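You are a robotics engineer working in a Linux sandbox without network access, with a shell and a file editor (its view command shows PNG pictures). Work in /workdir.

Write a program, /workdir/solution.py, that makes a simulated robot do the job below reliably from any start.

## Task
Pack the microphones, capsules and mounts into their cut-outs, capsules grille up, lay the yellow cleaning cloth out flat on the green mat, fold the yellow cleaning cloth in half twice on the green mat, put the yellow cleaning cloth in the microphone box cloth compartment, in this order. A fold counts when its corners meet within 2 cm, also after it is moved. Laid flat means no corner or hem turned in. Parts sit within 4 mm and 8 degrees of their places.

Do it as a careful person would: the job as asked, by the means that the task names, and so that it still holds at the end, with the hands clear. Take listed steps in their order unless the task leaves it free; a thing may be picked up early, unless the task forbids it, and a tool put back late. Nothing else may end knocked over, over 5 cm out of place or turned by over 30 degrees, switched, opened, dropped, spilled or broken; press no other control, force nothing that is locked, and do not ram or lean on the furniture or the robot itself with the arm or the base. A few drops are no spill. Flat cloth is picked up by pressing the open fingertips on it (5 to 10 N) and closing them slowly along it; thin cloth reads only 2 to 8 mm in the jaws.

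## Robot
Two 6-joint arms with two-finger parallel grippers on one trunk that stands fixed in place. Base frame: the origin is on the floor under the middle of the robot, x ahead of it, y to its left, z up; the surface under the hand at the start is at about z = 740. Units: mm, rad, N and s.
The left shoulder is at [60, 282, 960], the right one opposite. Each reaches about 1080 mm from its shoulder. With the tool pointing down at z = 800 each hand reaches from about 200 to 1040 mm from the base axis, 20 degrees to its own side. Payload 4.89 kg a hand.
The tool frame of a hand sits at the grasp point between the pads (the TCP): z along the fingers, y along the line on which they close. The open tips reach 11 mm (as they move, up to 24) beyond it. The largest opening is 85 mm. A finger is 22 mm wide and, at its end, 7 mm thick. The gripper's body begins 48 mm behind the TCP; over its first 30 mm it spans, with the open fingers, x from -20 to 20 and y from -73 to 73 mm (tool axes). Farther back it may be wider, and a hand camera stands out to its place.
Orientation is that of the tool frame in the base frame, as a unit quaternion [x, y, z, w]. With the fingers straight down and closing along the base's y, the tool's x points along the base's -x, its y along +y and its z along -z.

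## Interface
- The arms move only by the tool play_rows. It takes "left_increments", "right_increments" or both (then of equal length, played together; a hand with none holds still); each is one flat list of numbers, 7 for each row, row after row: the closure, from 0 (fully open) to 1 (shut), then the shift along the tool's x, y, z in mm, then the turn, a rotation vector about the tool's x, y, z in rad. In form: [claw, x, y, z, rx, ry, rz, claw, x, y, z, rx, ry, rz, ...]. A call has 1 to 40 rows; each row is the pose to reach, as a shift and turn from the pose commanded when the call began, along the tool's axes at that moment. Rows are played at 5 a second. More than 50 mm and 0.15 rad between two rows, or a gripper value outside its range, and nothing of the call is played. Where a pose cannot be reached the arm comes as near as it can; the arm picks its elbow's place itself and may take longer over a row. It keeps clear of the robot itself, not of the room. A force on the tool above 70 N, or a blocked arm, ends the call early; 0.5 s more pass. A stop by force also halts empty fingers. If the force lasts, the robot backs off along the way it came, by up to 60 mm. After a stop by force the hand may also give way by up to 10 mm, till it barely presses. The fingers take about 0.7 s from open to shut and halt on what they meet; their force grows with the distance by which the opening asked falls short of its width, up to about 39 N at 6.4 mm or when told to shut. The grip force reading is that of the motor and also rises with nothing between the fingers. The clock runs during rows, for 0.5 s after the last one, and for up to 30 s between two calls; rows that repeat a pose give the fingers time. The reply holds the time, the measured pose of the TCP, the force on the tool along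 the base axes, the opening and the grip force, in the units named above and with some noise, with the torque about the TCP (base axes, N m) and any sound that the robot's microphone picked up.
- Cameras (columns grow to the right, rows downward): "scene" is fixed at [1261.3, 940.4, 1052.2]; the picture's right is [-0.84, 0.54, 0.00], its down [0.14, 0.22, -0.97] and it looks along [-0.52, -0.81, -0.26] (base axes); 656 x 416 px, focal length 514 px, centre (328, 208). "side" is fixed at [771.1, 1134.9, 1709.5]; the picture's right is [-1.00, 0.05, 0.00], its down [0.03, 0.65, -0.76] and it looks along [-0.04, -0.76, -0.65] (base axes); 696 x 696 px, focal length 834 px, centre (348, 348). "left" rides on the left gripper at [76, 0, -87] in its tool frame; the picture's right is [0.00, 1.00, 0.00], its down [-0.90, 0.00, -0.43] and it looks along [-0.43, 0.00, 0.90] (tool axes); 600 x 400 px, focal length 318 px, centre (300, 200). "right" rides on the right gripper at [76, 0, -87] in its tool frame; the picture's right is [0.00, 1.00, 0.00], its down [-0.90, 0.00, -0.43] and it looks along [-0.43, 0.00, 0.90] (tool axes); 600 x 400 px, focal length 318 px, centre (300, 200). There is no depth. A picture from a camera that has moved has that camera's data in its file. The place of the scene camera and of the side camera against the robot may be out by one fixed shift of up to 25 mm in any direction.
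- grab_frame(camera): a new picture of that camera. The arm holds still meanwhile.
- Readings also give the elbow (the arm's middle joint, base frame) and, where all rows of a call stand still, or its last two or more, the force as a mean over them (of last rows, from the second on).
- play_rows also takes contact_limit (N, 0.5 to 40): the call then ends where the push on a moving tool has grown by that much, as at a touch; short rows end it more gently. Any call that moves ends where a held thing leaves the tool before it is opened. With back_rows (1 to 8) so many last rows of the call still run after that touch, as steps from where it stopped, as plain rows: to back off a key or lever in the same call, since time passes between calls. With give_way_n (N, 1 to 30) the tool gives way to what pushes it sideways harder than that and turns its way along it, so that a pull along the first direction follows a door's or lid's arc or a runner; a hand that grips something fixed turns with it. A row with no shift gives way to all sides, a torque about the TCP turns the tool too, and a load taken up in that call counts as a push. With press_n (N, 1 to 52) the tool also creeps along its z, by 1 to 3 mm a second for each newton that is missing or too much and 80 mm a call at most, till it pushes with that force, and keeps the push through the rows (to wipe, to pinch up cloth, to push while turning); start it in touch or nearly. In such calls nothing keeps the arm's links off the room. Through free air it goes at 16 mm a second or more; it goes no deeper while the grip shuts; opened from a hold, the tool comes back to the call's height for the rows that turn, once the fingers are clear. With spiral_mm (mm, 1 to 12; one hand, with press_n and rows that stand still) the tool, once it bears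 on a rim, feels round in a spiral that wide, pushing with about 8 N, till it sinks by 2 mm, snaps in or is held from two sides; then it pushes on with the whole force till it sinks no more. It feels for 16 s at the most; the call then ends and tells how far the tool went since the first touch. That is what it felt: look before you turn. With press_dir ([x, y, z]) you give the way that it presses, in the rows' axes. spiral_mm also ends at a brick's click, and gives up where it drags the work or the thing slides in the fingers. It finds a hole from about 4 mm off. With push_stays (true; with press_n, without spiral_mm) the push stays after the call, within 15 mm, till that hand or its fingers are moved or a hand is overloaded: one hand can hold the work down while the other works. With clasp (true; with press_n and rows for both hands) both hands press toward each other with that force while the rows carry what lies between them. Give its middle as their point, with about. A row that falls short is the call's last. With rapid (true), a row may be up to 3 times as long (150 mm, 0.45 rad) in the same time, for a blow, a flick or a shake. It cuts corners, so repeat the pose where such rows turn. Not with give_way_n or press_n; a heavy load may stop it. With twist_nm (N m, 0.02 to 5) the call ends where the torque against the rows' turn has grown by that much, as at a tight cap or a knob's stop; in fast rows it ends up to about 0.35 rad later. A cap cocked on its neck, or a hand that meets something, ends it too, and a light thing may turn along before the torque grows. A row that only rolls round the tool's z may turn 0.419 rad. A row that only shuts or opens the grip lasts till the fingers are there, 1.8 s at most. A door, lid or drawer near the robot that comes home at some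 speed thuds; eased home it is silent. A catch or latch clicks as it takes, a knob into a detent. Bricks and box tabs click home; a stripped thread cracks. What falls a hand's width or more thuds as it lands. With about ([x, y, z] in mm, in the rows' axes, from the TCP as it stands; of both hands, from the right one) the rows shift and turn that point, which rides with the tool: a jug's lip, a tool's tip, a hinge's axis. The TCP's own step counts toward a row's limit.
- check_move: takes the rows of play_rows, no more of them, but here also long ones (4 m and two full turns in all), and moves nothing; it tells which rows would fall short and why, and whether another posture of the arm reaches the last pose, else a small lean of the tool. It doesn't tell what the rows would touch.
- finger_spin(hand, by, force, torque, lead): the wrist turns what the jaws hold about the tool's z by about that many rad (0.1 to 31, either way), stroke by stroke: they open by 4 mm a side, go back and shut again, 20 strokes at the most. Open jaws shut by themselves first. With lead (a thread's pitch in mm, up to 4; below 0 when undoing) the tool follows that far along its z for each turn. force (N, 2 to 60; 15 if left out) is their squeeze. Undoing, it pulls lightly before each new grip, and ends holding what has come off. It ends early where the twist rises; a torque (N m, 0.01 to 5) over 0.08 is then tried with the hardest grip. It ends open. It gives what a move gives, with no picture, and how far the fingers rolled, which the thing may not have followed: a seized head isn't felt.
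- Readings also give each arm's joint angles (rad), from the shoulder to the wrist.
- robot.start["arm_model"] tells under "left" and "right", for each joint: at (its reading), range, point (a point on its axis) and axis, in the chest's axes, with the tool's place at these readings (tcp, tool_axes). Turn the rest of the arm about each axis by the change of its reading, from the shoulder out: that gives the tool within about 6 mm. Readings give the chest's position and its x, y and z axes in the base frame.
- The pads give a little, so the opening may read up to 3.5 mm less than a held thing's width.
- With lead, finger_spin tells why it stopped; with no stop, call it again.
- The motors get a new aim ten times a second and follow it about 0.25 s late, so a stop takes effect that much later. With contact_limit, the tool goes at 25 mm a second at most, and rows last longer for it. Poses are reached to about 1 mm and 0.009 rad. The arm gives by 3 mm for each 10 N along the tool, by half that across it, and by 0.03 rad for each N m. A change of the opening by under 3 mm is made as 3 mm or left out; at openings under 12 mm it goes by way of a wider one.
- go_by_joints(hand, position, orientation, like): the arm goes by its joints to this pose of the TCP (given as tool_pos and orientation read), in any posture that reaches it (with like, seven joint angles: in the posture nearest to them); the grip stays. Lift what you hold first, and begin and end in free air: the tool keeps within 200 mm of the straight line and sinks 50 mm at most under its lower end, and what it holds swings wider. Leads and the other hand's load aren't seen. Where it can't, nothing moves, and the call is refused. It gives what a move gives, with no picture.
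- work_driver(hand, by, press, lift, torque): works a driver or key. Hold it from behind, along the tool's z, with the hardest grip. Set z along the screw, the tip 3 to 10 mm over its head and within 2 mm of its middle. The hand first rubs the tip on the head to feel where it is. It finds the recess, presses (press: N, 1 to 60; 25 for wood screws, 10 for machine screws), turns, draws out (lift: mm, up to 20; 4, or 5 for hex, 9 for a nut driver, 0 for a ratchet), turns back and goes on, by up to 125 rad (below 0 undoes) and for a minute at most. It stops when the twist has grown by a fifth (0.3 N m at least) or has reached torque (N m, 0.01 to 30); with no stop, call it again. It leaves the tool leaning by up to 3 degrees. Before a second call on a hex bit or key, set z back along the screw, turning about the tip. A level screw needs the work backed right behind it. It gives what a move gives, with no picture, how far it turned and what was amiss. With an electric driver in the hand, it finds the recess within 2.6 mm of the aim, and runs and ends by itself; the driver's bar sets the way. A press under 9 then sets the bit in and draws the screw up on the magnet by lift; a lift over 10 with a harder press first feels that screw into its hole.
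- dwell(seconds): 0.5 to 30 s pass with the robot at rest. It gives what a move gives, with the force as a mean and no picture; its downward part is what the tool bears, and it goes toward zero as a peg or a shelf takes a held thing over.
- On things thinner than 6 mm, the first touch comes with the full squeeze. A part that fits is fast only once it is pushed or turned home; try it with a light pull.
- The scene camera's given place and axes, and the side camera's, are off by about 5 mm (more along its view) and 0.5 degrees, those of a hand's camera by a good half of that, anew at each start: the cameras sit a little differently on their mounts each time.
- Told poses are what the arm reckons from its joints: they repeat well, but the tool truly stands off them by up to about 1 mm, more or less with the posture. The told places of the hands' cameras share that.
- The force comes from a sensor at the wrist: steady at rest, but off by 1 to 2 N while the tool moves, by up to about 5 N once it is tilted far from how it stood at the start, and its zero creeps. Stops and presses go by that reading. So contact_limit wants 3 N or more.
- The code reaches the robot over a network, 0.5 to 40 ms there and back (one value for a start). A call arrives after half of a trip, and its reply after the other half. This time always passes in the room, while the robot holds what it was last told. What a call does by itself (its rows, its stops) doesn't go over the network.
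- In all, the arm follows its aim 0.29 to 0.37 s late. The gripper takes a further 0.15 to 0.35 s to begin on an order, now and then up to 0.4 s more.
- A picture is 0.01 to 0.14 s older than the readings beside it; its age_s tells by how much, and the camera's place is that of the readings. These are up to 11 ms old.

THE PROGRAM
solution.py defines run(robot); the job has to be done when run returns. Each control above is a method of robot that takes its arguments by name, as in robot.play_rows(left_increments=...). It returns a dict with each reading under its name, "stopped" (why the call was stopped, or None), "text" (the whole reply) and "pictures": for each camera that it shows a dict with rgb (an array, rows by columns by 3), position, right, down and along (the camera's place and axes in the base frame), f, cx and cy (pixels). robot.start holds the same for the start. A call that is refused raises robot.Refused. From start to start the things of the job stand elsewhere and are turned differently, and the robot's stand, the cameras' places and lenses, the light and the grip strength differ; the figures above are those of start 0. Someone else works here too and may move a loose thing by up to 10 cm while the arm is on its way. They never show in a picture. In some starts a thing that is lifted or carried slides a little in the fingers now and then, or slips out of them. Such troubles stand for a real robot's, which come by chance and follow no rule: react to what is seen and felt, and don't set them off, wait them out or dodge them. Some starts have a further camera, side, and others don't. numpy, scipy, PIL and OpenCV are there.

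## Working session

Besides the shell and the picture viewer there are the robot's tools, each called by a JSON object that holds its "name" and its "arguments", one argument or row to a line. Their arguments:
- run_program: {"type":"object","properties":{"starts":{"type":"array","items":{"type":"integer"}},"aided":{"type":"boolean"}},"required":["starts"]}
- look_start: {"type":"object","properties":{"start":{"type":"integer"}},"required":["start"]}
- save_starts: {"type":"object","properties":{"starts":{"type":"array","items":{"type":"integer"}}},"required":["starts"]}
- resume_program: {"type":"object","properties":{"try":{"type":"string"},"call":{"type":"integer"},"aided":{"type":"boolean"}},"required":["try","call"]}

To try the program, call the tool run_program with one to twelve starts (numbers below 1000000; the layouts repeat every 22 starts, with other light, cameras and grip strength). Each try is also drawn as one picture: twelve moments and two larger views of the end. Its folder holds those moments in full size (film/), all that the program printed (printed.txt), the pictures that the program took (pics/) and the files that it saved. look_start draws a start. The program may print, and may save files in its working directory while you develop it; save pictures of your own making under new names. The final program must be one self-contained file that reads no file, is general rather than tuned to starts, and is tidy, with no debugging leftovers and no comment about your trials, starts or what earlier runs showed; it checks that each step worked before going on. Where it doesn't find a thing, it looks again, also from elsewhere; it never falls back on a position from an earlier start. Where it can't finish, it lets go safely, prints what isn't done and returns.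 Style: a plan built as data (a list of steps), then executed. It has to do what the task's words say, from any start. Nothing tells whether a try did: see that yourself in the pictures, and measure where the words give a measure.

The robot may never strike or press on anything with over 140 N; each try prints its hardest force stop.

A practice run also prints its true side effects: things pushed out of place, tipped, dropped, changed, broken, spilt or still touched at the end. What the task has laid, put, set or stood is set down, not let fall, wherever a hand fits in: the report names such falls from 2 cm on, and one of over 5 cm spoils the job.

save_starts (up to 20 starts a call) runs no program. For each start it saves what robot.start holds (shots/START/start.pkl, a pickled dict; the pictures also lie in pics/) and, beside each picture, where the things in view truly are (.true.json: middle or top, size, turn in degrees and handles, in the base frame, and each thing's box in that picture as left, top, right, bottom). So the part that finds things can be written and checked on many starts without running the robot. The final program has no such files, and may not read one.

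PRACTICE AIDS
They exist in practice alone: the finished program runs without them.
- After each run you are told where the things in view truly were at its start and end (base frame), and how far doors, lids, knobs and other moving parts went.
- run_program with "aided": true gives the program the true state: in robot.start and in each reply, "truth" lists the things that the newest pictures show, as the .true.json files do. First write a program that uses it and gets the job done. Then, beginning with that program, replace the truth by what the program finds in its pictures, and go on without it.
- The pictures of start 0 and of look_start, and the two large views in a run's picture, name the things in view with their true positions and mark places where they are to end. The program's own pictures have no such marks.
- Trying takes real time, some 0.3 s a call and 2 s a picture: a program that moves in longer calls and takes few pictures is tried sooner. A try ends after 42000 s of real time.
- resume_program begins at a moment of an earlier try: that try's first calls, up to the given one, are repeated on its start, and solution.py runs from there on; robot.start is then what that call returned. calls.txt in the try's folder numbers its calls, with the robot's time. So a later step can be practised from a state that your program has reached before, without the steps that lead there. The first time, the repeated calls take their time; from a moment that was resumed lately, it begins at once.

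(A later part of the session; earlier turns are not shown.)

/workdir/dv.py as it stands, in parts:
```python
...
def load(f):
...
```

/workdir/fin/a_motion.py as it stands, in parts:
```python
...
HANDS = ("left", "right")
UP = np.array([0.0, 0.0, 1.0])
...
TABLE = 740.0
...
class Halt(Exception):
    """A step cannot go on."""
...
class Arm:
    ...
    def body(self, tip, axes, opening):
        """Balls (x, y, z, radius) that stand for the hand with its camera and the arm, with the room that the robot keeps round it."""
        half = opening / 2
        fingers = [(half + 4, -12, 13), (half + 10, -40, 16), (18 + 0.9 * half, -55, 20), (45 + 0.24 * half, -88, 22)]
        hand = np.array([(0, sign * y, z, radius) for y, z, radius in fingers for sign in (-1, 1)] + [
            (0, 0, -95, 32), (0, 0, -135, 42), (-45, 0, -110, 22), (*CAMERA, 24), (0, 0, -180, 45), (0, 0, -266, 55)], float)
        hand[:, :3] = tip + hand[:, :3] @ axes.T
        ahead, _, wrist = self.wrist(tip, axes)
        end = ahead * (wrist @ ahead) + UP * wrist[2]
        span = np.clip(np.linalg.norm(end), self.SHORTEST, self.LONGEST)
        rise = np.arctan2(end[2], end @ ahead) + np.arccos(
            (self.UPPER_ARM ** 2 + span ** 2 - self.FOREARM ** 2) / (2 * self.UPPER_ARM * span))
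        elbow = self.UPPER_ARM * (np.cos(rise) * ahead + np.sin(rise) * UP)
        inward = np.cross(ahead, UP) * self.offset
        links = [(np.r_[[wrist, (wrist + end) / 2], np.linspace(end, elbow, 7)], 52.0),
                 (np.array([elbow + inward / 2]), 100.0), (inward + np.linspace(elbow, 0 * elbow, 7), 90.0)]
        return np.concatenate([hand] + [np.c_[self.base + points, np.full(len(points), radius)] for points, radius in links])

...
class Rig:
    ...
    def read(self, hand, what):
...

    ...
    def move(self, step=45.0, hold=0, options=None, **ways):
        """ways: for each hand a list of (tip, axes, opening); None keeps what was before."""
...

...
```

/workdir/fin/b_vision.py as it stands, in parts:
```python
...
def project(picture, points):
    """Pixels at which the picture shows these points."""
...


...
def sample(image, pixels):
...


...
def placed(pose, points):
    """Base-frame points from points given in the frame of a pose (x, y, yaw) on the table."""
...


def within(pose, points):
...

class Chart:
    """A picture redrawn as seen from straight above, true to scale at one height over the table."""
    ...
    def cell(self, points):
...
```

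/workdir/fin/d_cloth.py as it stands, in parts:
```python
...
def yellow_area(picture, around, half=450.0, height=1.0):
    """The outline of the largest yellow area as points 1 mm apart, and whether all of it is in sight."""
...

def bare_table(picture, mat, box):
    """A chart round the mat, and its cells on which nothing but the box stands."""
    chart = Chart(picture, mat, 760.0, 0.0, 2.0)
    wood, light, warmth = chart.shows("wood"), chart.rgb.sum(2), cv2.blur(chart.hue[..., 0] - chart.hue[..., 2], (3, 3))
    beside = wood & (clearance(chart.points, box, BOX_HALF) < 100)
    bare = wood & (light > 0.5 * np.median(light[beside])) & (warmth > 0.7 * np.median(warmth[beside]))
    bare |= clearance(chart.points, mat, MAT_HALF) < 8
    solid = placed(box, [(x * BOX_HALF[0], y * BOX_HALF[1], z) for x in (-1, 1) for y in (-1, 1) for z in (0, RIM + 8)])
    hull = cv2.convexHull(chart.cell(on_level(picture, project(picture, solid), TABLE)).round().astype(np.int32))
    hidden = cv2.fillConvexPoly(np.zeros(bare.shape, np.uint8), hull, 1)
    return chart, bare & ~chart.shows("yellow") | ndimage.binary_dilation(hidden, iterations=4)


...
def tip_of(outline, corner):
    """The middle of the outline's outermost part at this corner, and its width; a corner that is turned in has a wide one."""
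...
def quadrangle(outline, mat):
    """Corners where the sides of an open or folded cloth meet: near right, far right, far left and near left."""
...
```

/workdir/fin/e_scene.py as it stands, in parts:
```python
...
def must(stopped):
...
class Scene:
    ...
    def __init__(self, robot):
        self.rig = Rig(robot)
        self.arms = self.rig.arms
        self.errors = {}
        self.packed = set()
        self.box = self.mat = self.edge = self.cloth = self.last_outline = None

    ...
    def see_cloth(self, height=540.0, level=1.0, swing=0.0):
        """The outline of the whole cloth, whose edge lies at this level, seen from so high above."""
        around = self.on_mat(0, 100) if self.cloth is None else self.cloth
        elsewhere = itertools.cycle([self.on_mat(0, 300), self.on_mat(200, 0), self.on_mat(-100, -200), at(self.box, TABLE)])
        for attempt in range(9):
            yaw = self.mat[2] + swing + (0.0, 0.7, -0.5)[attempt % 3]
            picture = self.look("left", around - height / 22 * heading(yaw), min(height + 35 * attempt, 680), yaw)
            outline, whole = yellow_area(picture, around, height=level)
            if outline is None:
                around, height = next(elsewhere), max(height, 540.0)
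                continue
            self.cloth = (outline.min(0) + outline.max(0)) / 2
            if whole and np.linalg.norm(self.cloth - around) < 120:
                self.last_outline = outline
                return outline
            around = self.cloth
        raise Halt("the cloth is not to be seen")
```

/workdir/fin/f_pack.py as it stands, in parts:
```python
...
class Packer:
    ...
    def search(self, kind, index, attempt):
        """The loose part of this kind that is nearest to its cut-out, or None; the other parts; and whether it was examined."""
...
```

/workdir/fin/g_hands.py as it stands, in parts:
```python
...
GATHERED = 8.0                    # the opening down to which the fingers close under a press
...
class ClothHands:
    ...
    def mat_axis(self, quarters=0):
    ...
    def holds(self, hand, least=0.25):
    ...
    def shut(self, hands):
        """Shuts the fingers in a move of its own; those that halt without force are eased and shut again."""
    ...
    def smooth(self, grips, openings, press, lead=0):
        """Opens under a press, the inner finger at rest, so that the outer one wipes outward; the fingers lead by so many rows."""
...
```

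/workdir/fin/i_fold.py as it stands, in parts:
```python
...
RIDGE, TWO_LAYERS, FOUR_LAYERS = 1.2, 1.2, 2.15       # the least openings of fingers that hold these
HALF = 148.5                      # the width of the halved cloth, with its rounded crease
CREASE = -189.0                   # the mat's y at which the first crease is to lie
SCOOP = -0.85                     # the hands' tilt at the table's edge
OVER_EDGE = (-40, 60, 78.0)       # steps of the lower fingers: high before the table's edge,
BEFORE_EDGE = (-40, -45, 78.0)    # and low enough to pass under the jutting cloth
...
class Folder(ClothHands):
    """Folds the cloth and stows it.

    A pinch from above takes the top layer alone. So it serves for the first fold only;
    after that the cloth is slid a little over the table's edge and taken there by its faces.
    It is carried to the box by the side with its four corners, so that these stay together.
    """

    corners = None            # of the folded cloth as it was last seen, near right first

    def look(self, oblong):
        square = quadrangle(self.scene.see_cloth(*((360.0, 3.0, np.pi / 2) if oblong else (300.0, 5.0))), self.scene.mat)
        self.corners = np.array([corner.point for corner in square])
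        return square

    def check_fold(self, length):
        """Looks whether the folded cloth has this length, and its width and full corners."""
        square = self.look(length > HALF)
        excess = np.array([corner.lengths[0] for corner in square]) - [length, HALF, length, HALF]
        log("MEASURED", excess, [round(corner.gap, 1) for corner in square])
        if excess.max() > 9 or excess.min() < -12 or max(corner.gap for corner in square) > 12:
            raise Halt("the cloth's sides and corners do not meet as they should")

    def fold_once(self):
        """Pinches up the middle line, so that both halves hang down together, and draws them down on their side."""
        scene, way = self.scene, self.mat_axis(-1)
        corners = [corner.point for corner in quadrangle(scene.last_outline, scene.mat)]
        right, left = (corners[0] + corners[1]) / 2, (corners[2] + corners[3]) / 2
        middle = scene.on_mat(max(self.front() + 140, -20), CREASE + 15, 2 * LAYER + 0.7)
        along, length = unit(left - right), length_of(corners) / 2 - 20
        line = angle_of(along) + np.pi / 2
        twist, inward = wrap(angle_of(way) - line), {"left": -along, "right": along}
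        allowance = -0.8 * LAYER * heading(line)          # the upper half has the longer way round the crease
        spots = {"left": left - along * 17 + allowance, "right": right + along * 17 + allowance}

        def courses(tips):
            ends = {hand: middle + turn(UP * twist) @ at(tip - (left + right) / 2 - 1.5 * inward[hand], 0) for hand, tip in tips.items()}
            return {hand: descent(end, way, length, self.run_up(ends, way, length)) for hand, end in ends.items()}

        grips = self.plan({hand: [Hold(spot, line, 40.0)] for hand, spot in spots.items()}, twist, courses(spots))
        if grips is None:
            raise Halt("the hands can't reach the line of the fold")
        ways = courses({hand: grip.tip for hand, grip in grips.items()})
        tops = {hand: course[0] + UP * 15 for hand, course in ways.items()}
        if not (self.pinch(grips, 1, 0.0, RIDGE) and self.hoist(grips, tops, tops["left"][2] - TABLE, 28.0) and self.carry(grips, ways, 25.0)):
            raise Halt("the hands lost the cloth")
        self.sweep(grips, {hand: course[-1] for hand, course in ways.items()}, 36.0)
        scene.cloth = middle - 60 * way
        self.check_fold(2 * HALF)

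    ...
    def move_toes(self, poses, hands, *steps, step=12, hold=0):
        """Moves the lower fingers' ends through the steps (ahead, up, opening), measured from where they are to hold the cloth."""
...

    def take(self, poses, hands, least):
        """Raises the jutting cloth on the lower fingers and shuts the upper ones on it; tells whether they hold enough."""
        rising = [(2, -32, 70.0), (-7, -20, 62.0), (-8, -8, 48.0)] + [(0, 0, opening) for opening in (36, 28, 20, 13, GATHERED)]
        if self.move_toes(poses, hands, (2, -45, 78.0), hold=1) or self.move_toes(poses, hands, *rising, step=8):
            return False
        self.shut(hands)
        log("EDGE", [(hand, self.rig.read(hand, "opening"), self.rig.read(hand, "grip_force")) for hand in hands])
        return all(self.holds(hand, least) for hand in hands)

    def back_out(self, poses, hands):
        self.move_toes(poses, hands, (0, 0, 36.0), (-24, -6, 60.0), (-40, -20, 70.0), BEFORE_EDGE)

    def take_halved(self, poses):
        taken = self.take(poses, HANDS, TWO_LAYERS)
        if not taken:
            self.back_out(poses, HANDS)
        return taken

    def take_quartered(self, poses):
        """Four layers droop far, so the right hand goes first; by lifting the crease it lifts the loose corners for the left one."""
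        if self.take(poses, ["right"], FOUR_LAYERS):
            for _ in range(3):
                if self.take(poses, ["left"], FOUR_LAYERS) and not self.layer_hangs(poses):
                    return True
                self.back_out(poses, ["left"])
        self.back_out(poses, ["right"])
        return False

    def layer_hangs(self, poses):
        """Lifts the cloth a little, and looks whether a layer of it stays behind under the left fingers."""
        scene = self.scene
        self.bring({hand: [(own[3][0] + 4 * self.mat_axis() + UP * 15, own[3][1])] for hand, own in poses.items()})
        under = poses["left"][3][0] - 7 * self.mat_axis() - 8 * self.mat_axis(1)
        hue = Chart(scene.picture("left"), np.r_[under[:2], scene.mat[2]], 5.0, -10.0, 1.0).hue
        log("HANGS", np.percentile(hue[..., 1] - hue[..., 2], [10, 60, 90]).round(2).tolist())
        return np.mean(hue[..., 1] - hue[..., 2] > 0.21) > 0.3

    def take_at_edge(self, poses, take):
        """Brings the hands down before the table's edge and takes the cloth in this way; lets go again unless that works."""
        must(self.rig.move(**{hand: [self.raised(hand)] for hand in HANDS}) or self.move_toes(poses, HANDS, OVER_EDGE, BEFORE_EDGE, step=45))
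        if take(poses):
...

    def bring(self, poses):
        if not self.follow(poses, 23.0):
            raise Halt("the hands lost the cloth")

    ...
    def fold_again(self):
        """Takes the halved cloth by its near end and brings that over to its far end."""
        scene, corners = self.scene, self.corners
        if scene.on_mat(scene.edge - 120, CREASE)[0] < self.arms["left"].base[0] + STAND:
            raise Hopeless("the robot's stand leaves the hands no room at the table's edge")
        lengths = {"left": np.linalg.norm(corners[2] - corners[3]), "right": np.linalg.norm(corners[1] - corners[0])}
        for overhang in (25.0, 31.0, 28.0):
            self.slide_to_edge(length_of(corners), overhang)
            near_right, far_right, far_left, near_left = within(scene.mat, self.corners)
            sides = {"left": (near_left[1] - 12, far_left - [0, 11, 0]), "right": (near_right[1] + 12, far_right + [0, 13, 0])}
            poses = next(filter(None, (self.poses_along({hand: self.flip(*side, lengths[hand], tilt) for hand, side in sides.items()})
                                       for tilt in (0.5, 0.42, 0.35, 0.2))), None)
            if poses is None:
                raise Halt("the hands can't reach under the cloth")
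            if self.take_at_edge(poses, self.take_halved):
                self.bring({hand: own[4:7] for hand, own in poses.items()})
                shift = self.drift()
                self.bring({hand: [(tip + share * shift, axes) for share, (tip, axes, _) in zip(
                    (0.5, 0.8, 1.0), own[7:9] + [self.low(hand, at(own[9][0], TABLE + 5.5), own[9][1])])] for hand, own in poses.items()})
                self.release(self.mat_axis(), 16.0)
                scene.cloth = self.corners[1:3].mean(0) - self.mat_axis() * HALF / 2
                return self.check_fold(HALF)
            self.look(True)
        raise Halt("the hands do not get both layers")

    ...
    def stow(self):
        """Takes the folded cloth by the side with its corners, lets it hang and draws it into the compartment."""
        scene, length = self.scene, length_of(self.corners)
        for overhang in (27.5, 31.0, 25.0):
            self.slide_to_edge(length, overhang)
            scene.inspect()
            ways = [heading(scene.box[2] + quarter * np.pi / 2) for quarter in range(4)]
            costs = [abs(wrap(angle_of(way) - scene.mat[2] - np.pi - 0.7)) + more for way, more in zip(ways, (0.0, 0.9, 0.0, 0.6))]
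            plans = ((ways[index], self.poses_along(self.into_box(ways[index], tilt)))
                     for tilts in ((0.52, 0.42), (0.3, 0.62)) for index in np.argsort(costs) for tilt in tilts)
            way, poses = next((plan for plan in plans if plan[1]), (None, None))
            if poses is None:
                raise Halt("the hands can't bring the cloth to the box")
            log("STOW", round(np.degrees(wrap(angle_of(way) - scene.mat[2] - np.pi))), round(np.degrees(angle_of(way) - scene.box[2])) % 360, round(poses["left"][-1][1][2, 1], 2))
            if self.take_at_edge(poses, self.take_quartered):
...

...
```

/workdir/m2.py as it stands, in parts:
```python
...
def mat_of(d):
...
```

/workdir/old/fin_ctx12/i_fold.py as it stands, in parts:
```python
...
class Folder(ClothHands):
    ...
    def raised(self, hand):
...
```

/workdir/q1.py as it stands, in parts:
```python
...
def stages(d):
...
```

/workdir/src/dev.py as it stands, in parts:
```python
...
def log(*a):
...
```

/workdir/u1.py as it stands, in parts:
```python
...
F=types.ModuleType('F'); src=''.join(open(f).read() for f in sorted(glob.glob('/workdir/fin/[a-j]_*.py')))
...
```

View /workdir/v/a.jpg

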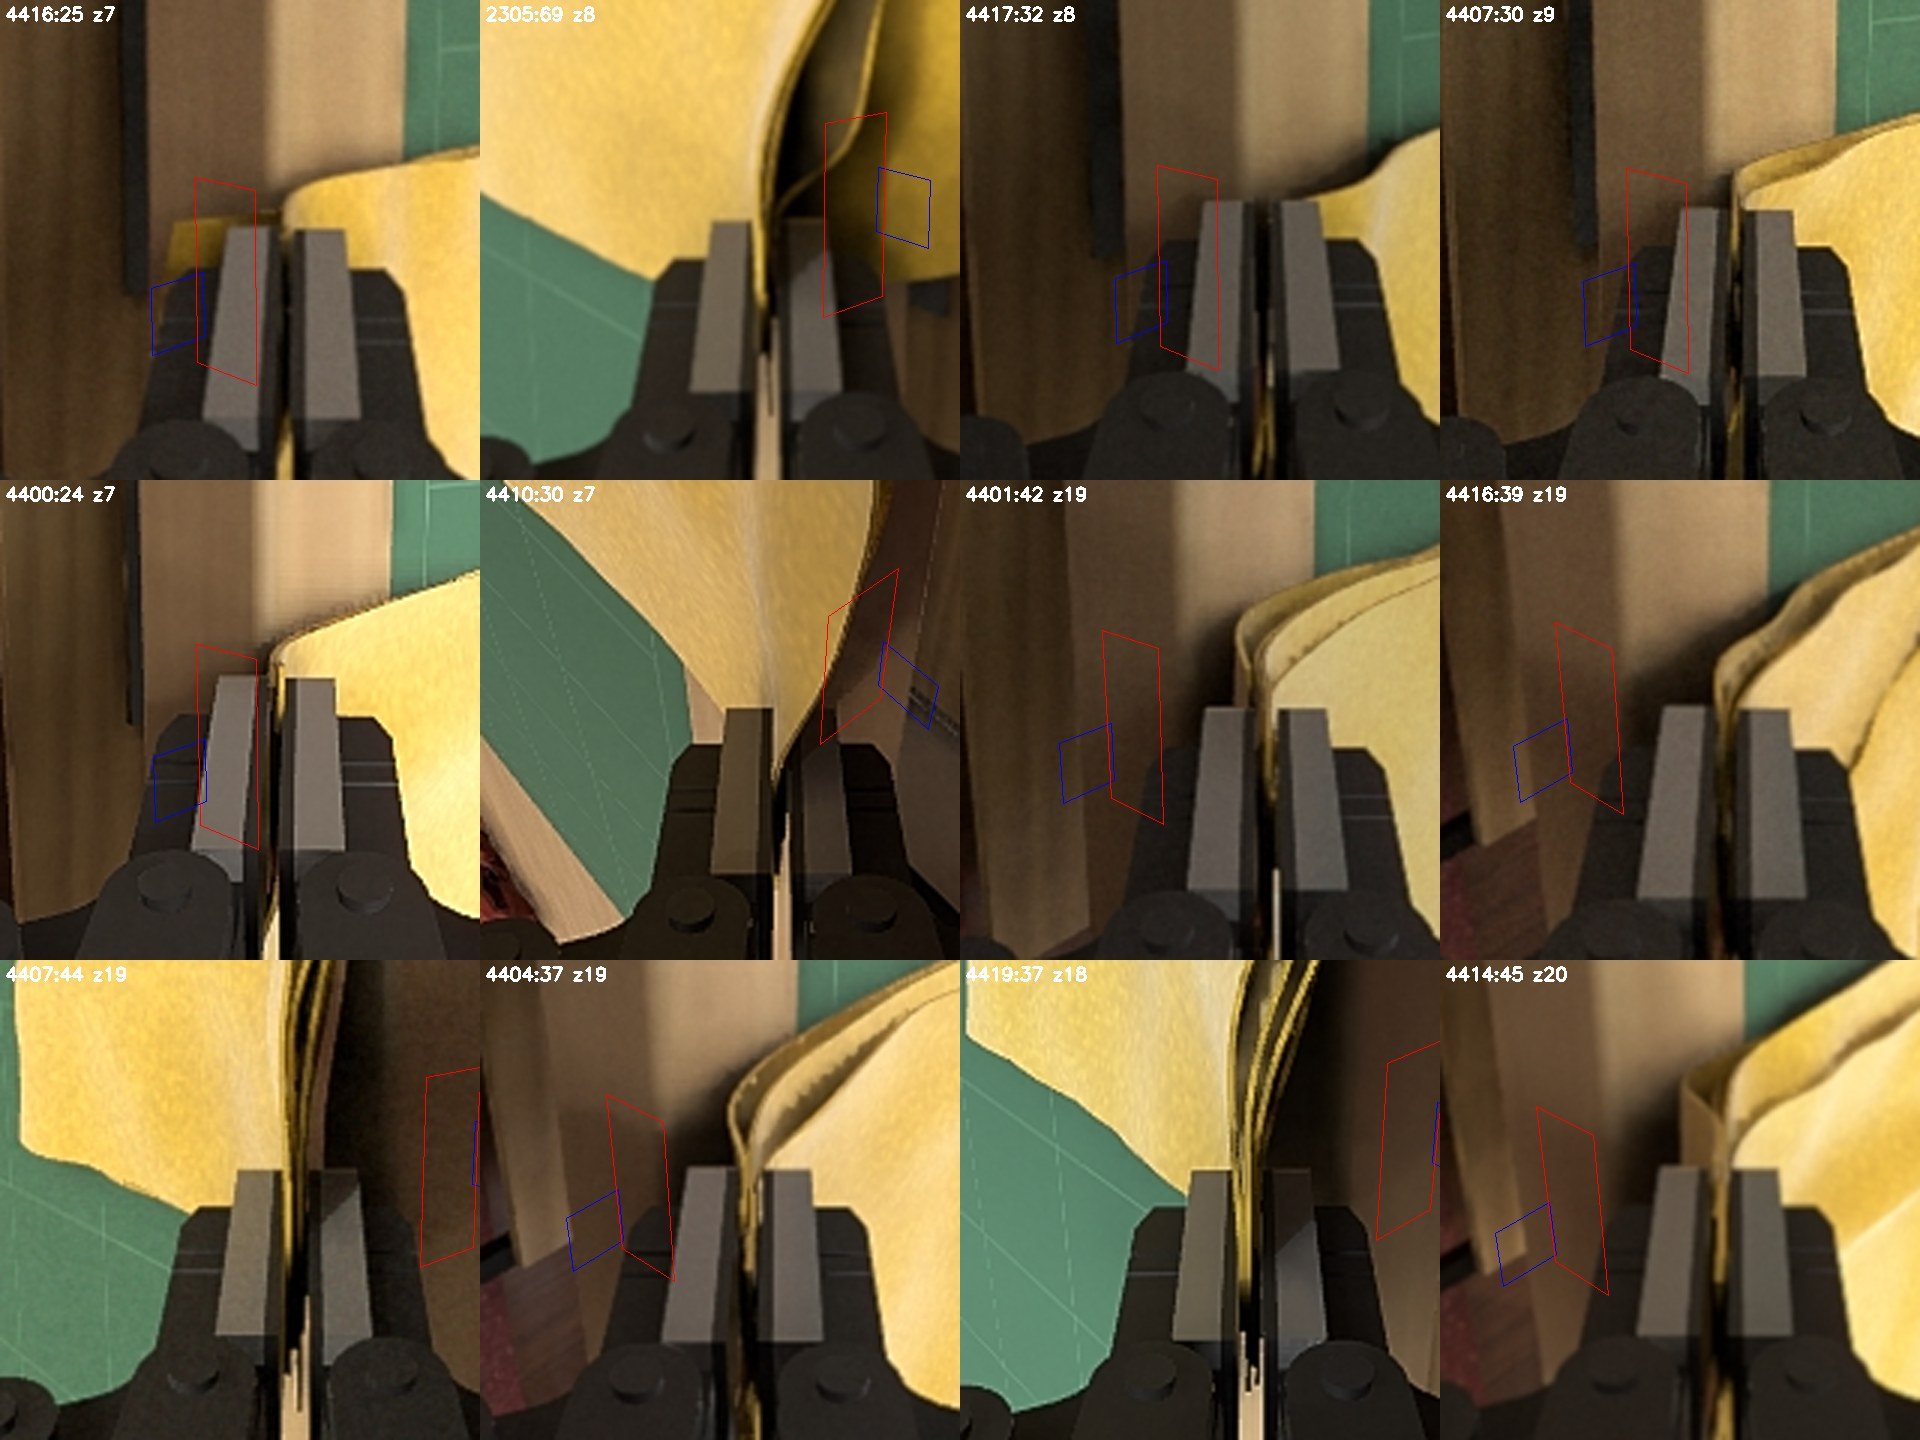

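```bash
cd /workdir; python3 - <<'E'
p='fin/i_fold.py'; s=open(p).read()
old=s[s.index("    def take(self, poses"):s.index("    def bring(")]
new='''    def take(self, poses, hands, least):
        """Raises the jutting cloth on the lower fingers and shuts the upper ones on it; backs out again unless they hold all of it."""
        rising = [(2, -32, 70.0), (-7, -20, 62.0), (-8, -8, 48.0)] + [(0, 0, opening) for opening in (36, 28, 20, 13, GATHERED)]
        if not (self.move_toes(poses, hands, (2, -45, 78.0), hold=1) or self.move_toes(poses, hands, *rising, step=8)):
            self.shut(hands)
            log("EDGE", [(hand, self.rig.read(hand, "opening"), self.rig.read(hand, "grip_force")) for hand in hands])
            if all(self.holds(hand, least) for hand in hands) and not ("left" in hands and self.layer_hangs(poses)):
                return True
        self.back_out(poses, hands)
        return False

    def back_out(self, poses, hands):
        self.move_toes(poses, hands, (0, 0, 36.0), (-24, -6, 60.0), (-40, -20, 70.0), BEFORE_EDGE)

    def layer_hangs(self, poses):
        """Lifts the cloth a little, and looks whether a loose corner stays behind on the table's edge, under the left fingers."""
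        scene = self.scene
        self.bring({hand: [(own[3][0] + 4 * self.mat_axis() + UP * 15, own[3][1])] for hand, own in poses.items()})
        picture, y = scene.picture("left"), within(scene.mat, poses["left"][3][0])[1]
        face = placed(scene.mat, [[(scene.edge - 4, y + aside, z) for aside in range(-16, 3, 2)] for z in range(-12, 0, 2)])
        rgb = sample(np.float32(picture["rgb"]), project(picture, face))
        log("HANGS", np.percentile((rgb[..., 1] - rgb[..., 2]) / (rgb.sum(2) + 10), [10, 75, 95]).round(2).tolist())
        return np.mean(rgb[..., 1] - rgb[..., 2] > 0.2 * (rgb.sum(2) + 10)) > 0.25

    def take_halved(self, poses):
        return self.take(poses, HANDS, TWO_LAYERS)

    def take_quartered(self, poses):
        """Four layers droop far, so the right hand goes first; by lifting the crease it lifts the loose corners for the left one."""
        if self.take(poses, ["right"], FOUR_LAYERS):
            if any(self.take(poses, ["left"], FOUR_LAYERS) for _ in range(3)):
                return True
            self.back_out(poses, ["right"])
        return False

    def take_at_edge(self, poses, take):
        """Brings the hands down before the table's edge and takes the cloth in this way; raises them again unless that works."""
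        must(self.rig.move(**{hand: [self.raised(hand)] for hand in HANDS}) or self.move_toes(poses, HANDS, OVER_EDGE, BEFORE_EDGE, step=45))
        if take(poses):
            return True
        self.move_toes(poses, HANDS, OVER_EDGE)
        return False

'''
s=s.replace(old,new)
s=s.replace("for overhang in (25.0, 31.0, 28.0):","for overhang in (27.5, 33.0, 30.0):")
s=s.replace("for overhang in (27.5, 31.0, 25.0):","for overhang in (27.5, 33.0, 30.0):")
s=s.replace("for overhang in (27.5, 33.0, 30.0):","for overhang in OVERHANGS:")
s=s.replace('''SCOOP = -0.85 ''','''OVERHANGS = (27.5, 33.0, 30.0)    # by which the cloth juts over the table's edge, try by try
SCOOP = -0.85 ''')
old=s[s.index("    def check_fold"):s.index("    def fold_once")]
new='''    def check_fold(self, length):
        """Looks whether the folded cloth has this length, its width and full corners, and whether it lies smooth."""
        square = self.look(length > HALF)
        excess = np.array([corner.lengths[0] for corner in square]) - [length, HALF, length, HALF]
        log("MEASURED", excess, [round(corner.gap, 1) for corner in square], dark_lines(self.scene.last_picture, self.scene.last_outline))
        if (excess.max() > 9 or excess.min() < -12 or max(corner.gap for corner in square) > min(9 + self.rejected, 12)
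                or dark_lines(self.scene.last_picture, self.scene.last_outline) > 200 * (1 + self.rejected)):
            self.rejected += 1
            raise Halt("the cloth's sides and corners do not meet as they should")

'''
s=s.replace(old,new)
s=s.replace('''near right first

''','''near right first
    rejected = 0              # the folds that were found wanting; with each, small flaws count for less

''')
open(p,'w').write(s)
p='fin/e_scene.py'; s=open(p).read()
s=s.replace("self.cloth = self.last_outline = None","self.cloth = self.last_picture = self.last_outline = None").replace("self.last_outline = outline\n","self.last_picture, self.last_outline = picture, outline\n")
open(p,'w').write(s)
p='fin/d_cloth.py'; s=open(p).read()
s=s.replace('''def bare_table(''','''def dark_lines(picture, outline):
    """The area of the dark lines well within the outline, as at a wrinkle or at the hem of a layer that has fallen back."""
    chart = Chart(picture, np.r_[outline.mean(0)[:2], 0.0], 170.0, outline[0, 2] - TABLE, 1.0)
    inside = cv2.fillPoly(np.zeros(chart.seen.shape, np.uint8), [np.int32(chart.cell(outline).round())], 1)
    light = cv2.GaussianBlur(np.log(chart.rgb.sum(2) + 10), (0, 0), 1.3)
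    dark = cv2.morphologyEx(light, cv2.MORPH_BLACKHAT, np.ones((11, 11), np.uint8)) > 0.06
    return (dark & (ndimage.distance_transform_edt(inside) > 12)).sum()


def bare_table(''')
open(p,'w').write(s)
p='fin/a_motion.py'; s=open(p).read()
s=s.replace('''(np.array([elbow + inward / 2]), 100.0), (inward + np.linspace(elbow, 0 * elbow, 7), 90.0)]''','''([elbow + inward / 2], 100.0), ([elbow + inward], 108.0), (inward + np.linspace(elbow, 0 * elbow, 7)[1:], 90.0)]''')
open(p,'w').write(s)
E
cat y8.py | head -30; cat > q5.py <<'E'
from m2 import *
from scipy.spatial.transform import Rotation
for d in sorted(glob.glob('runs/050*')):
    mat=mat_of(d); L=open(d+'/log.txt').read().split('\n'); out=[]
    for i,l in enumerate(L):
        if l.startswith('HANGS'):
            k=int(re.search(r'pic p(\d+)',L[i-1])[1]); p=load(f'{d}/p{k:03d}_left.pkl')
            r=p['reading']; A=Rotation.from_quat(r['left_orientation']).as_matrix(); y=F.within(mat,np.array(r['left_tool_pos'])+24*A[:,2])[1]
            face=F.placed(mat,[[(-218,y+a,z) for a in range(-16,3,2)] for z in range(-12,0,2)]); rgb=F.sample(np.float32(p['rgb']),F.project(p,face))
            out.append(np.percentile((rgb[...,1]-rgb[...,2])/(rgb.sum(2)+10),[10,75,95]).round(2).tolist())
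    print(d[-4:],out)
for d,k,box in(('runs/050_start4416',25,(258,272,234,246)),('runs/048_start2305',69,(320,345,200,245))):
    rgb=np.float32(load(f'{d}/p{k:03d}_left.pkl')['rgb'][box[2]:box[3],box[0]:box[1]]); print(d,np.percentile((rgb[...,1]-rgb[...,2])/(rgb.sum(2)+10),[10,50,90]).round(2).tolist())
E
python3 q5.py
```

```text
from u1 import *
from y7 import width
for s in (3302,3303,3305,3306,3308,3309,3311,3313,3316,3318,3320,3321):
    d=pickle.load(open(f'/tmp/y_{s}.pkl','rb')); L=[]
    for n,(k,o,p) in enumerate(d['out']):
        a=F.area_of(o)/292**2
        if a<.985: continue
        q=F.quadrangle(o,d['mat']); tips=np.array([o[(o@c.out).argmax()] for c in q]); pts=F.within(d['mat'],[c.point for c in q])[:,:2]
        w=np.array([width(o,c) for c in q]); fixed=np.array([t+c.out*(12*(x>29)) if x<=29 else c.point-4*c.out for t,c,x in zip(tips,q,w)])
        ang=max(abs(c.angle-np.pi/2) for c in q); off=not((abs(pts)<np.add(F.MAT_HALF,8)).all() and pts[:2,1].mean()<-155)
        L.append(f"{n}:a{a:.3f} s{np.linalg.norm(fixed-np.roll(fixed,1,0),axis=1).min():.0f} g{max([c.gap for c,x in zip(q,w) if x<=29] or [0]):.0f} "+''.join('E' if x>29 else '-' for x in w)+(' ANG' if ang>.09 else '')+(' OFF' if off else ''))
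    print(s,' | '.join(L))
4400 [[0.1, 0.11, 0.11], [0.1, 0.11, 0.11]]
4401 [[0.05, 0.12, 0.12], [0.04, 0.12, 0.12]]
4402 [[0.11, 0.12, 0.12], [0.1, 0.12, 0.12]]
4404 [[0.05, 0.1, 0.12], [0.05, 0.1, 0.12]]
4406 [[0.11, 0.12, 0.13], [0.12, 0.12, 0.13]]
4407 [[0.11, 0.13, 0.14], [0.11, 0.13, 0.14]]
4410 [[0.1, 0.12, 0.12], [0.1, 0.12, 0.13]]
4412 []
4414 [[0.09, 0.11, 0.11], [0.07, 0.11, 0.11]]
4416 [[0.07, 0.12, 0.12], [0.07, 0.12, 0.12]]
4417 [[0.08, 0.12, 0.13], [0.07, 0.12, 0.13]]
4419 [[0.09, 0.1, 0.1], [0.09, 0.1, 0.1]]
runs/050_start4416 [0.22, 0.26, 0.28]
runs/048_start2305 [0.26, 0.29, 0.32]
```

```bash
cd /workdir; cat > q6.py <<'E'
from m2 import *
from q1 import stages
for d in sorted(glob.glob('runs/050*')):
    mat=mat_of(d); print(d[-4:],[s['area'] for s in stages(d) if s['name']=='look'])
    for s in stages(d):
        if s['name']=='look' and s['area']>.975:
            p=load(f"{d}/p{s['pic']:03d}_left.pkl"); o,_=F.yellow_area(p,F.placed(mat,np.r_[np.mean(s['quad'],0),0])); q=F.quadrangle(o,mat)
            tips=np.array([F.tip_of(o,c)[0] for c in q]); T=np.array(s['true']); T=T[[np.linalg.norm(T[:,:2]-c,axis=1).argmin() for c in np.array(s['quad'])]]
            print('   ',s['pic'],s['area'],s['open'],'gap',[round(g) for g in s['gaps']],'side',np.linalg.norm(tips-np.roll(tips,1,0),axis=1).min().round(),'ang',round(max(abs(c.angle-np.pi/2) for c in q),2),'y',np.mean(s['quad'][:2],0)[1],'x',np.abs(s['quad']).max(0),'z',T[:,2].astype(int).tolist(),'tside',np.linalg.norm(T-np.roll(T,1,0),axis=1).min().round())
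E
python3 q6.py
```

```text
4400 [0.334, 1.013, 1.011]
    20 1.013 0.98 gap [2, 4, 1, 5] side 283.0 ang 0.05 y -121.5 x [203. 201.] z [2, 1, 1, 1] tside 285.0
    21 1.011 0.97 gap [2, 3, 2, 7] side 273.0 ang 0.03 y -200.0 x [163. 201.] z [1, 2, 2, 1] tside 285.0
4401 [0.316, 0.753, 0.727, 0.401, 0.436, 1.009, 1.029]
    23 1.009 0.96 gap [7, 8, 4, 8] side 280.0 ang 0.03 y -190.5 x [176. 202.] z [1, 1, 1, 4] tside 276.0
    24 1.029 0.98 gap [6, 5, 2, 4] side 267.0 ang 0.06 y -189.0 x [173. 196.] z [5, 1, 1, 1] tside 288.0
4402 [0.297, 0.838, 0.928, 1.011, 1.035, 0.479, 0.436, 0.931, 1.0, 1.018]
    21 1.011 0.97 gap [10, 5, 15, 5] side 267.0 ang 0.04 y -152.5 x [163. 157.] z [1, 14, 1, 1] tside 271.0
    24 1.035 0.98 gap [9, 2, 8, 4] side 287.0 ang 0.01 y -134.0 x [165. 164.] z [1, 14, 1, 1] tside 282.0
    28 1.0 0.95 gap [11, 0, 11, 4] side 245.0 ang 0.04 y -185.5 x [151. 188.] z [18, 8, 11, 4] tside 274.0
    31 1.018 0.97 gap [11, -1, 4, 4] side 282.0 ang 0.02 y -184.0 x [151. 184.] z [18, 8, 13, 5] tside 281.0
4404 [0.307, 0.737, 1.025]
    20 1.025 1.0 gap [4, 6, 0, 2] side 287.0 ang 0.04 y -191.0 x [174. 195.] z [2, 1, 1, 1] tside 291.0
4406 [0.286, 0.48, 0.823, 0.934, 1.014, 1.031]
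    22 1.014 0.97 gap [5, 0, 4, 3] side 285.0 ang 0.02 y -192.0 x [181. 211.] z [1, 1, 1, 1] tside 283.0
    23 1.031 0.98 gap [4, 0, 0, 6] side 291.0 ang 0.02 y -179.0 x [166. 179.] z [1, 1, 9, 1] tside 290.0
4407 [0.294, 0.645, 0.919, 1.014, 1.014, 0.369, 0.562, 0.923, 0.914, 1.007]
    21 1.014 0.96 gap [13, 5, 1, 8] side 278.0 ang 0.04 y -186.0 x [165. 195.] z [1, 1, 1, 1] tside 283.0
    22 1.014 0.97 gap [12, 4, 2, 7] side 278.0 ang 0.05 y -178.0 x [180. 185.] z [1, 1, 1, 1] tside 281.0
    27 1.007 0.95 gap [4, 0, 2, 8] side 267.0 ang 0.05 y -184.0 x [161. 188.] z [1, 1, 3, 3] tside 286.0
4410 [0.309, 0.752, 0.772, 0.96, 0.994, 1.031, 0.535, 0.535, 1.018]
    22 0.994 0.95 gap [8, 2, 0, 9] side 278.0 ang 0.05 y -187.5 x [179. 201.] z [1, 1, 1, 9] tside 283.0
    23 1.031 0.99 gap [9, 3, 2, 4] side 257.0 ang 0.1 y -182.0 x [181. 194.] z [9, 1, 1, 1] tside 289.0
    27 1.018 0.97 gap [5, 1, 1, -3] side 261.0 ang 0.05 y -193.5 x [177. 200.] z [3, 4, 7, 1] tside 286.0
4412 [0.24, 0.418, 0.597, 0.76, 0.904, 0.904, 0.95, 0.474, 0.422, 0.383, 0.895]
4414 [0.201, 0.389, 0.646, 1.003, 1.007, 1.011, 1.016]
    21 1.003 0.97 gap [1, 2, 17, 4] side 268.0 ang 0.06 y -184.0 x [185. 185.] z [1, 1, 1, 12] tside 262.0
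    24 1.007 0.97 gap [0, 2, 18, 1] side 277.0 ang 0.02 y -154.0 x [158. 157.] z [1, 1, 1, 11] tside 267.0
    27 1.011 0.96 gap [0, 2, 16, 1] side 275.0 ang 0.03 y -132.0 x [159. 171.] z [1, 1, 1, 11] tside 267.0
    28 1.016 0.97 gap [4, 1, 1, 8] side 283.0 ang 0.02 y -188.5 x [164. 192.] z [4, 1, 1, 1] tside 288.0
4416 [0.285, 0.377, 0.732, 0.947, 1.023]
    22 1.023 0.97 gap [6, 0, 7, 8] side 266.0 ang 0.06 y -190.5 x [170. 195.] z [1, 2, 1, 10] tside 285.0
4417 [0.292, 0.433, 0.469, 0.466, 0.381, 0.715, 0.978, 1.011, 0.993, 1.017]
    24 0.978 0.93 gap [10, 4, 6, 5] side 256.0 ang 0.08 y -184.0 x [152. 194.] z [1, 1, 16, 1] tside 266.0
    27 1.011 0.96 gap [10, 3, 1, 2] side 280.0 ang 0.05 y -181.5 x [152. 188.] z [1, 1, 11, 1] tside 284.0
    28 0.993 0.94 gap [10, 5, 4, 4] side 262.0 ang 0.07 y -184.5 x [171. 188.] z [1, 1, 10, 1] tside 279.0
    29 1.017 0.97 gap [3, 11, 8, 10] side 247.0 ang 0.12 y -188.0 x [173. 203.] z [1, 1, 1, 11] tside 282.0
4419 [0.272, 0.901, 1.03]
    20 1.03 0.98 gap [1, 6, 4, 8] side 284.0 ang 0.02 y -195.5 x [168. 202.] z [3, 14, 1, 1] tside 284.0
```

```bash
cd /workdir; cat > q7.py <<'E'
from m2 import *
from q1 import stages
for d,k in (('runs/050_start4401',24),('runs/050_start4410',23),('runs/050_start4416',22)):
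    mat=mat_of(d); s=[s for s in stages(d) if s['pic']==k][0]
    p=load(f"{d}/p{k:03d}_left.pkl"); o,_=F.yellow_area(p,F.placed(mat,np.r_[np.mean(s['quad'],0),0])); q=F.quadrangle(o,mat)
    print(s['quad'],s['true']); print([F.within(mat,c.point).round().tolist() for c in q]); print([F.within(mat,F.tip_of(o,c)[0]).round().tolist() for c in q],[c.out.round(3).tolist() for c in q])
E
python3 q7.py; grep -E "^(STAGE|SQUARE|TIPS)" runs/050_start4410/log.txt | cut -c1-330 | sed -n 10,16p
```

```text
[[-162.0, -196.0], [134.0, -182.0], [118.0, 117.0], [-173.0, 103.0]] [[-171.0, 100.0, 1.0], [-157.0, -192.0, 5.0], [136.0, -175.0, 1.0], [117.0, 115.0, 1.0]]
[[-161.0, -193.0, 0.0], [112.0, -183.0, 0.0], [116.0, 118.0, 0.0], [-170.0, 105.0, 0.0]]
[[-156.0, -189.0, 1.0], [111.0, -180.0, 1.0], [116.0, 119.0, 1.0], [-166.0, 103.0, 1.0]] [[-0.999, -0.032, -0.0], [0.011, -1.0, -0.0], [1.0, 0.016, -0.0], [-0.038, 0.999, -0.0]]
[[-156.0, -194.0], [141.0, -170.0], [115.0, 125.0], [-181.0, 103.0]] [[-176.0, 103.0, 1.0], [-147.0, -187.0, 9.0], [142.0, -164.0, 1.0], [114.0, 124.0, 1.0]]
[[-149.0, -193.0, 0.0], [115.0, -170.0, 0.0], [121.0, 123.0, 0.0], [-174.0, 99.0, 0.0]]
[[-141.0, -188.0, 1.0], [115.0, -169.0, 1.0], [118.0, 121.0, 1.0], [-171.0, 97.0, 1.0]] [[-0.996, -0.086, -0.0], [0.033, -0.999, -0.0], [1.0, 0.031, -0.0], [-0.084, 0.996, -0.0]]
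[[-161.0, -195.0], [134.0, -186.0], [124.0, 112.0], [-170.0, 99.0]] [[122.0, 104.0, 1.0], [-167.0, 90.0, 10.0], [-155.0, -195.0, 1.0], [132.0, -188.0, 2.0]]
[[-161.0, -196.0, 0.0], [114.0, -189.0, 0.0], [118.0, 112.0, 0.0], [-169.0, 100.0, 0.0]]
[[-153.0, -196.0, 1.0], [114.0, -190.0, 1.0], [117.0, 107.0, 1.0], [-163.0, 94.0, 1.0]] [[-1.0, -0.025, -0.0], [0.005, -1.0, -0.0], [1.0, 0.013, -0.0], [-0.033, 0.999, -0.0]]
TIPS 0 [19, 21, 24, 22] [8, 2, 0, 9]
SQUARE False 
STAGE {'name': 'look', 'pic': 23, 't': 294.9, 'true': [[-176.0, 103.0, 1.0], [-147.0, -187.0, 9.0], [142.0, -164.0, 1.0], [114.0, 124.0, 1.0]], 'open': 0.99, 'top': 9.0, 'spread': 415.0, 'spread3': 415.0, 'area': 1.031, 'quad': [[-156.0, -194.0], [141.0, -170.0], [115.0, 125.0], [-181.0, 103.0]], 'gaps': [8.6, 2.8, 1.6, 3.8]}
TIPS 0 [23, 21, 20, 20] [9, 3, 2, 4]
SQUARE True 0
STAGE {'name': 'fold1', 'pic': 24, 't': 325.5, 'true': [[-182.0, -83.0, 1.0], [111.0, -65.0, 1.0], [121.0, -63.0, 1.0], [-172.0, -65.0, 5.0]], 'open': 0.51, 'top': 15.0, 'spread': 304.0, 'spread3': 304.0, 'area': 0.524, 'quad': [[-175.0, -212.0], [123.0, -212.0], [122.0, -64.0], [-185.0, -64.0]], 'gaps': [3.4, 2.9, 2.0, 9.0]}
STAGE {'name': 'look', 'pic': 25, 't': 331.3, 'true': [[-182.0, -83.0, 1.0], [111.0, -65.0, 1.0], [121.0, -63.0, 1.0], [-172.0, -65.0, 5.0]], 'open': 0.51, 'top': 15.0, 'spread': 304.0, 'spread3': 304.0, 'area': 0.535, 'quad': [[-176.0, -213.0], [125.0, -214.0], [124.0, -63.0], [-185.0, -64.0]], 'gaps': [4.8, 4.5, 3.0, 9.8]}
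```

```bash
cd /workdir; ls; ls fin; wc -l fin/*.py; cat build.sh; cat fake6.py | head -120
```

```text
build.sh
close.pkl
coll.pkl
cyc.py
dv.py
exp1.py
exp10.py
exp11.py
exp12.py
exp13.py
exp14.py
exp15.py
exp16.py
exp17.py
exp18.py
exp19.py
exp2.py
exp20.py
exp21.py
exp22.py
exp3.py
exp4.py
exp5.py
exp6.py
exp7.py
exp8.py
exp9.py
exph.py
exphead.py
fake.py
fake2.py
fake3.py
fake4.py
fake5.py
fake6.py
fake7.py
fake8.py
fin
flats.pkl
lastpics.py
lay.py
m1.py
m2.py
mk.sh
mont.py
names.py
old
parked.pkl
pics
q1.py
q2.py
q3.py
q4.py
q5.py
q6.py
q7.py
reach.py
runs
shots
show.py
solution.py
src
st.py
start0
t1.py
t10.py
t11.py
t12.py
t13.py
t14.py
t15.py
t16.py
t17.py
t18.py
t19.py
t2.py
t20.py
t21.py
t3.py
t4.py
t5.py
t6.py
t7.py
t8.py
t9.py
tools_summary.py
u1.py
u10.py
u11.py
u12.py
u13.py
u14.py
u15.py
u16.py
u17.py
u18.py
u19.py
u2.py
u20.py
u21.py
u22.py
u23.py
u24.py
u25.py
u26.py
u27.py
u28.py
u29.py
u3.py
u4.py
u5.py
u6.py
u7.py
u8.py
u9.py
v
var.sh
w1.py
w10.py
w11.py
w12.py
w13.py
w14.py
w15.py
w2.py
w3.py
w4.py
w5.py
w6.py
w7.py
w8.py
w9.py
wall.py
x1.py
x2.py
x3.py
x4.py
x5.py
x6.py
x7.py
xh.py
y1.py
y10.py
y2.py
y3.py
y4.py
y5.py
y6.py
y7.py
y8.py
y9.py
z1.py
z2.py
z3.py
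a_motion.py
b_vision.py
c_kit.py
d_cloth.py
dev.py
e_scene.py
f_pack.py
g_hands.py
h_flatten.py
i_fold.py
j_plan.py
   238 fin/a_motion.py
   190 fin/b_vision.py
   238 fin/c_kit.py
   167 fin/d_cloth.py
    68 fin/dev.py
   181 fin/e_scene.py
   353 fin/f_pack.py
   225 fin/g_hands.py
   228 fin/h_flatten.py
   306 fin/i_fold.py
    63 fin/j_plan.py
  2257 total
#!/bin/bash
cd /workdir; mode=$1; shift
if [ $mode = final ]; then cat fin/[a-j]_*.py | grep -vE '^\s*log\(' > solution.py; else cat fin/[a-j]_*.py fin/dev.py "$@" > solution.py; fi
python3 -c "import ast;ast.parse(open('/workdir/solution.py').read())"
"""Dry run of the final-form program on a painted world."""
from fake2 import *
import time,re
from multiprocessing import Pool
def one(n):
    f=Fake2(int(n)); d=f'/tmp/f{n}'; os.makedirs(d,exist_ok=True); os.chdir(d); os.environ['W']='2.9'
    G={}; exec(compile(open('/workdir/solution.py').read(),'/workdir/solution.py','exec'),G); S,P,F,D=(G[k] for k in('Scene','Packer','Flattener','Folder'))
    def lb(j): j.box=f.box.copy(); j.errors['left']=np.zeros(6)
    def insp(j,a=0): f.box=j.box; return j.look('left',j.box,340)
    S.locate_box=lb; S.calibrate=lambda j,h:j.errors.setdefault(h,np.zeros(6)); S.inspect=insp; S.track_box=lambda j,p:True; P.pack=lambda j,a,b:None; P.check=lambda j:None; D.check_stowed=lambda j:None
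    c=np.array(layout(n)['yellow cleaning cloth'][0]['own_corners'],float); heap=cv2.convexHull(np.float32(dv.within(f.mat,np.r_[c,[c[:3].mean(0)+[60,-10,0]]])[:,:2]))[:,0].astype(float)
    see=S.see_cloth; k=[0]; x0=-110 if n==15 else -170; y0=-184
    def ear(i):
        s=square(x0,y0,294,294); p=s[i]; return np.array([*s[:i],p+.1*(s[i-1]-p),p+.1*(s[(i+1)%4]-p),*s[i+1:]])
    polys=[heap,np.array([(x0+230,-205),(x0+260,-60),(x0+200,190),(x0+60,30)],float),ear(2),ear(0),ear(1),square(x0,y0,294,294),square(max(x0+140,-20)-150,-190,299,149),square(-239,-189,299,149),square(-89,-189,149,149),square(-173,-174,149,149),square(-240,-189,143,149)]
    def see2(j,*a):
        f.poly=polys[min(k[0],10)]; k[0]+=1; return see(j,*a)
    S.see_cloth=see2
    pr=f.play_rows
    def pr2(**kw):
        st=None
        if kw.get('contact_limit')==3: kw['left_increments']=kw['left_increments'][:7*13]; st='touch'
        return dict(pr(**kw),stopped=st,left_grip_force=20,right_grip_force=20)
    f.play_rows=pr2; t=time.time()
    G['MOST_FAILURES']=1; G['run'](f); L=open('log.txt').read().split('\n'); out=[]
    for l in L:
        m=re.match(r'(SPREAD \S+ \S+|DRAW|FETCH \w+|POSES.*|STOW .*|edge.*|LOST.*|MEET.*|FAILED.*|Trace.*|  File.*|\w*Error.*|parking.*)',l)
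        if m: out.append(m[1].replace('SPREAD ','S').replace('DRAPE True','D'))
    return f'{n} t={f.t:.0f} cpu={time.time()-t:.0f} '+'; '.join(out)[:600]
if __name__=='__main__':
    with Pool(2) as p:
        for r in p.imap(one,[int(a) for a in sys.argv[1:]] or range(22)): print(r,flush=True)
```

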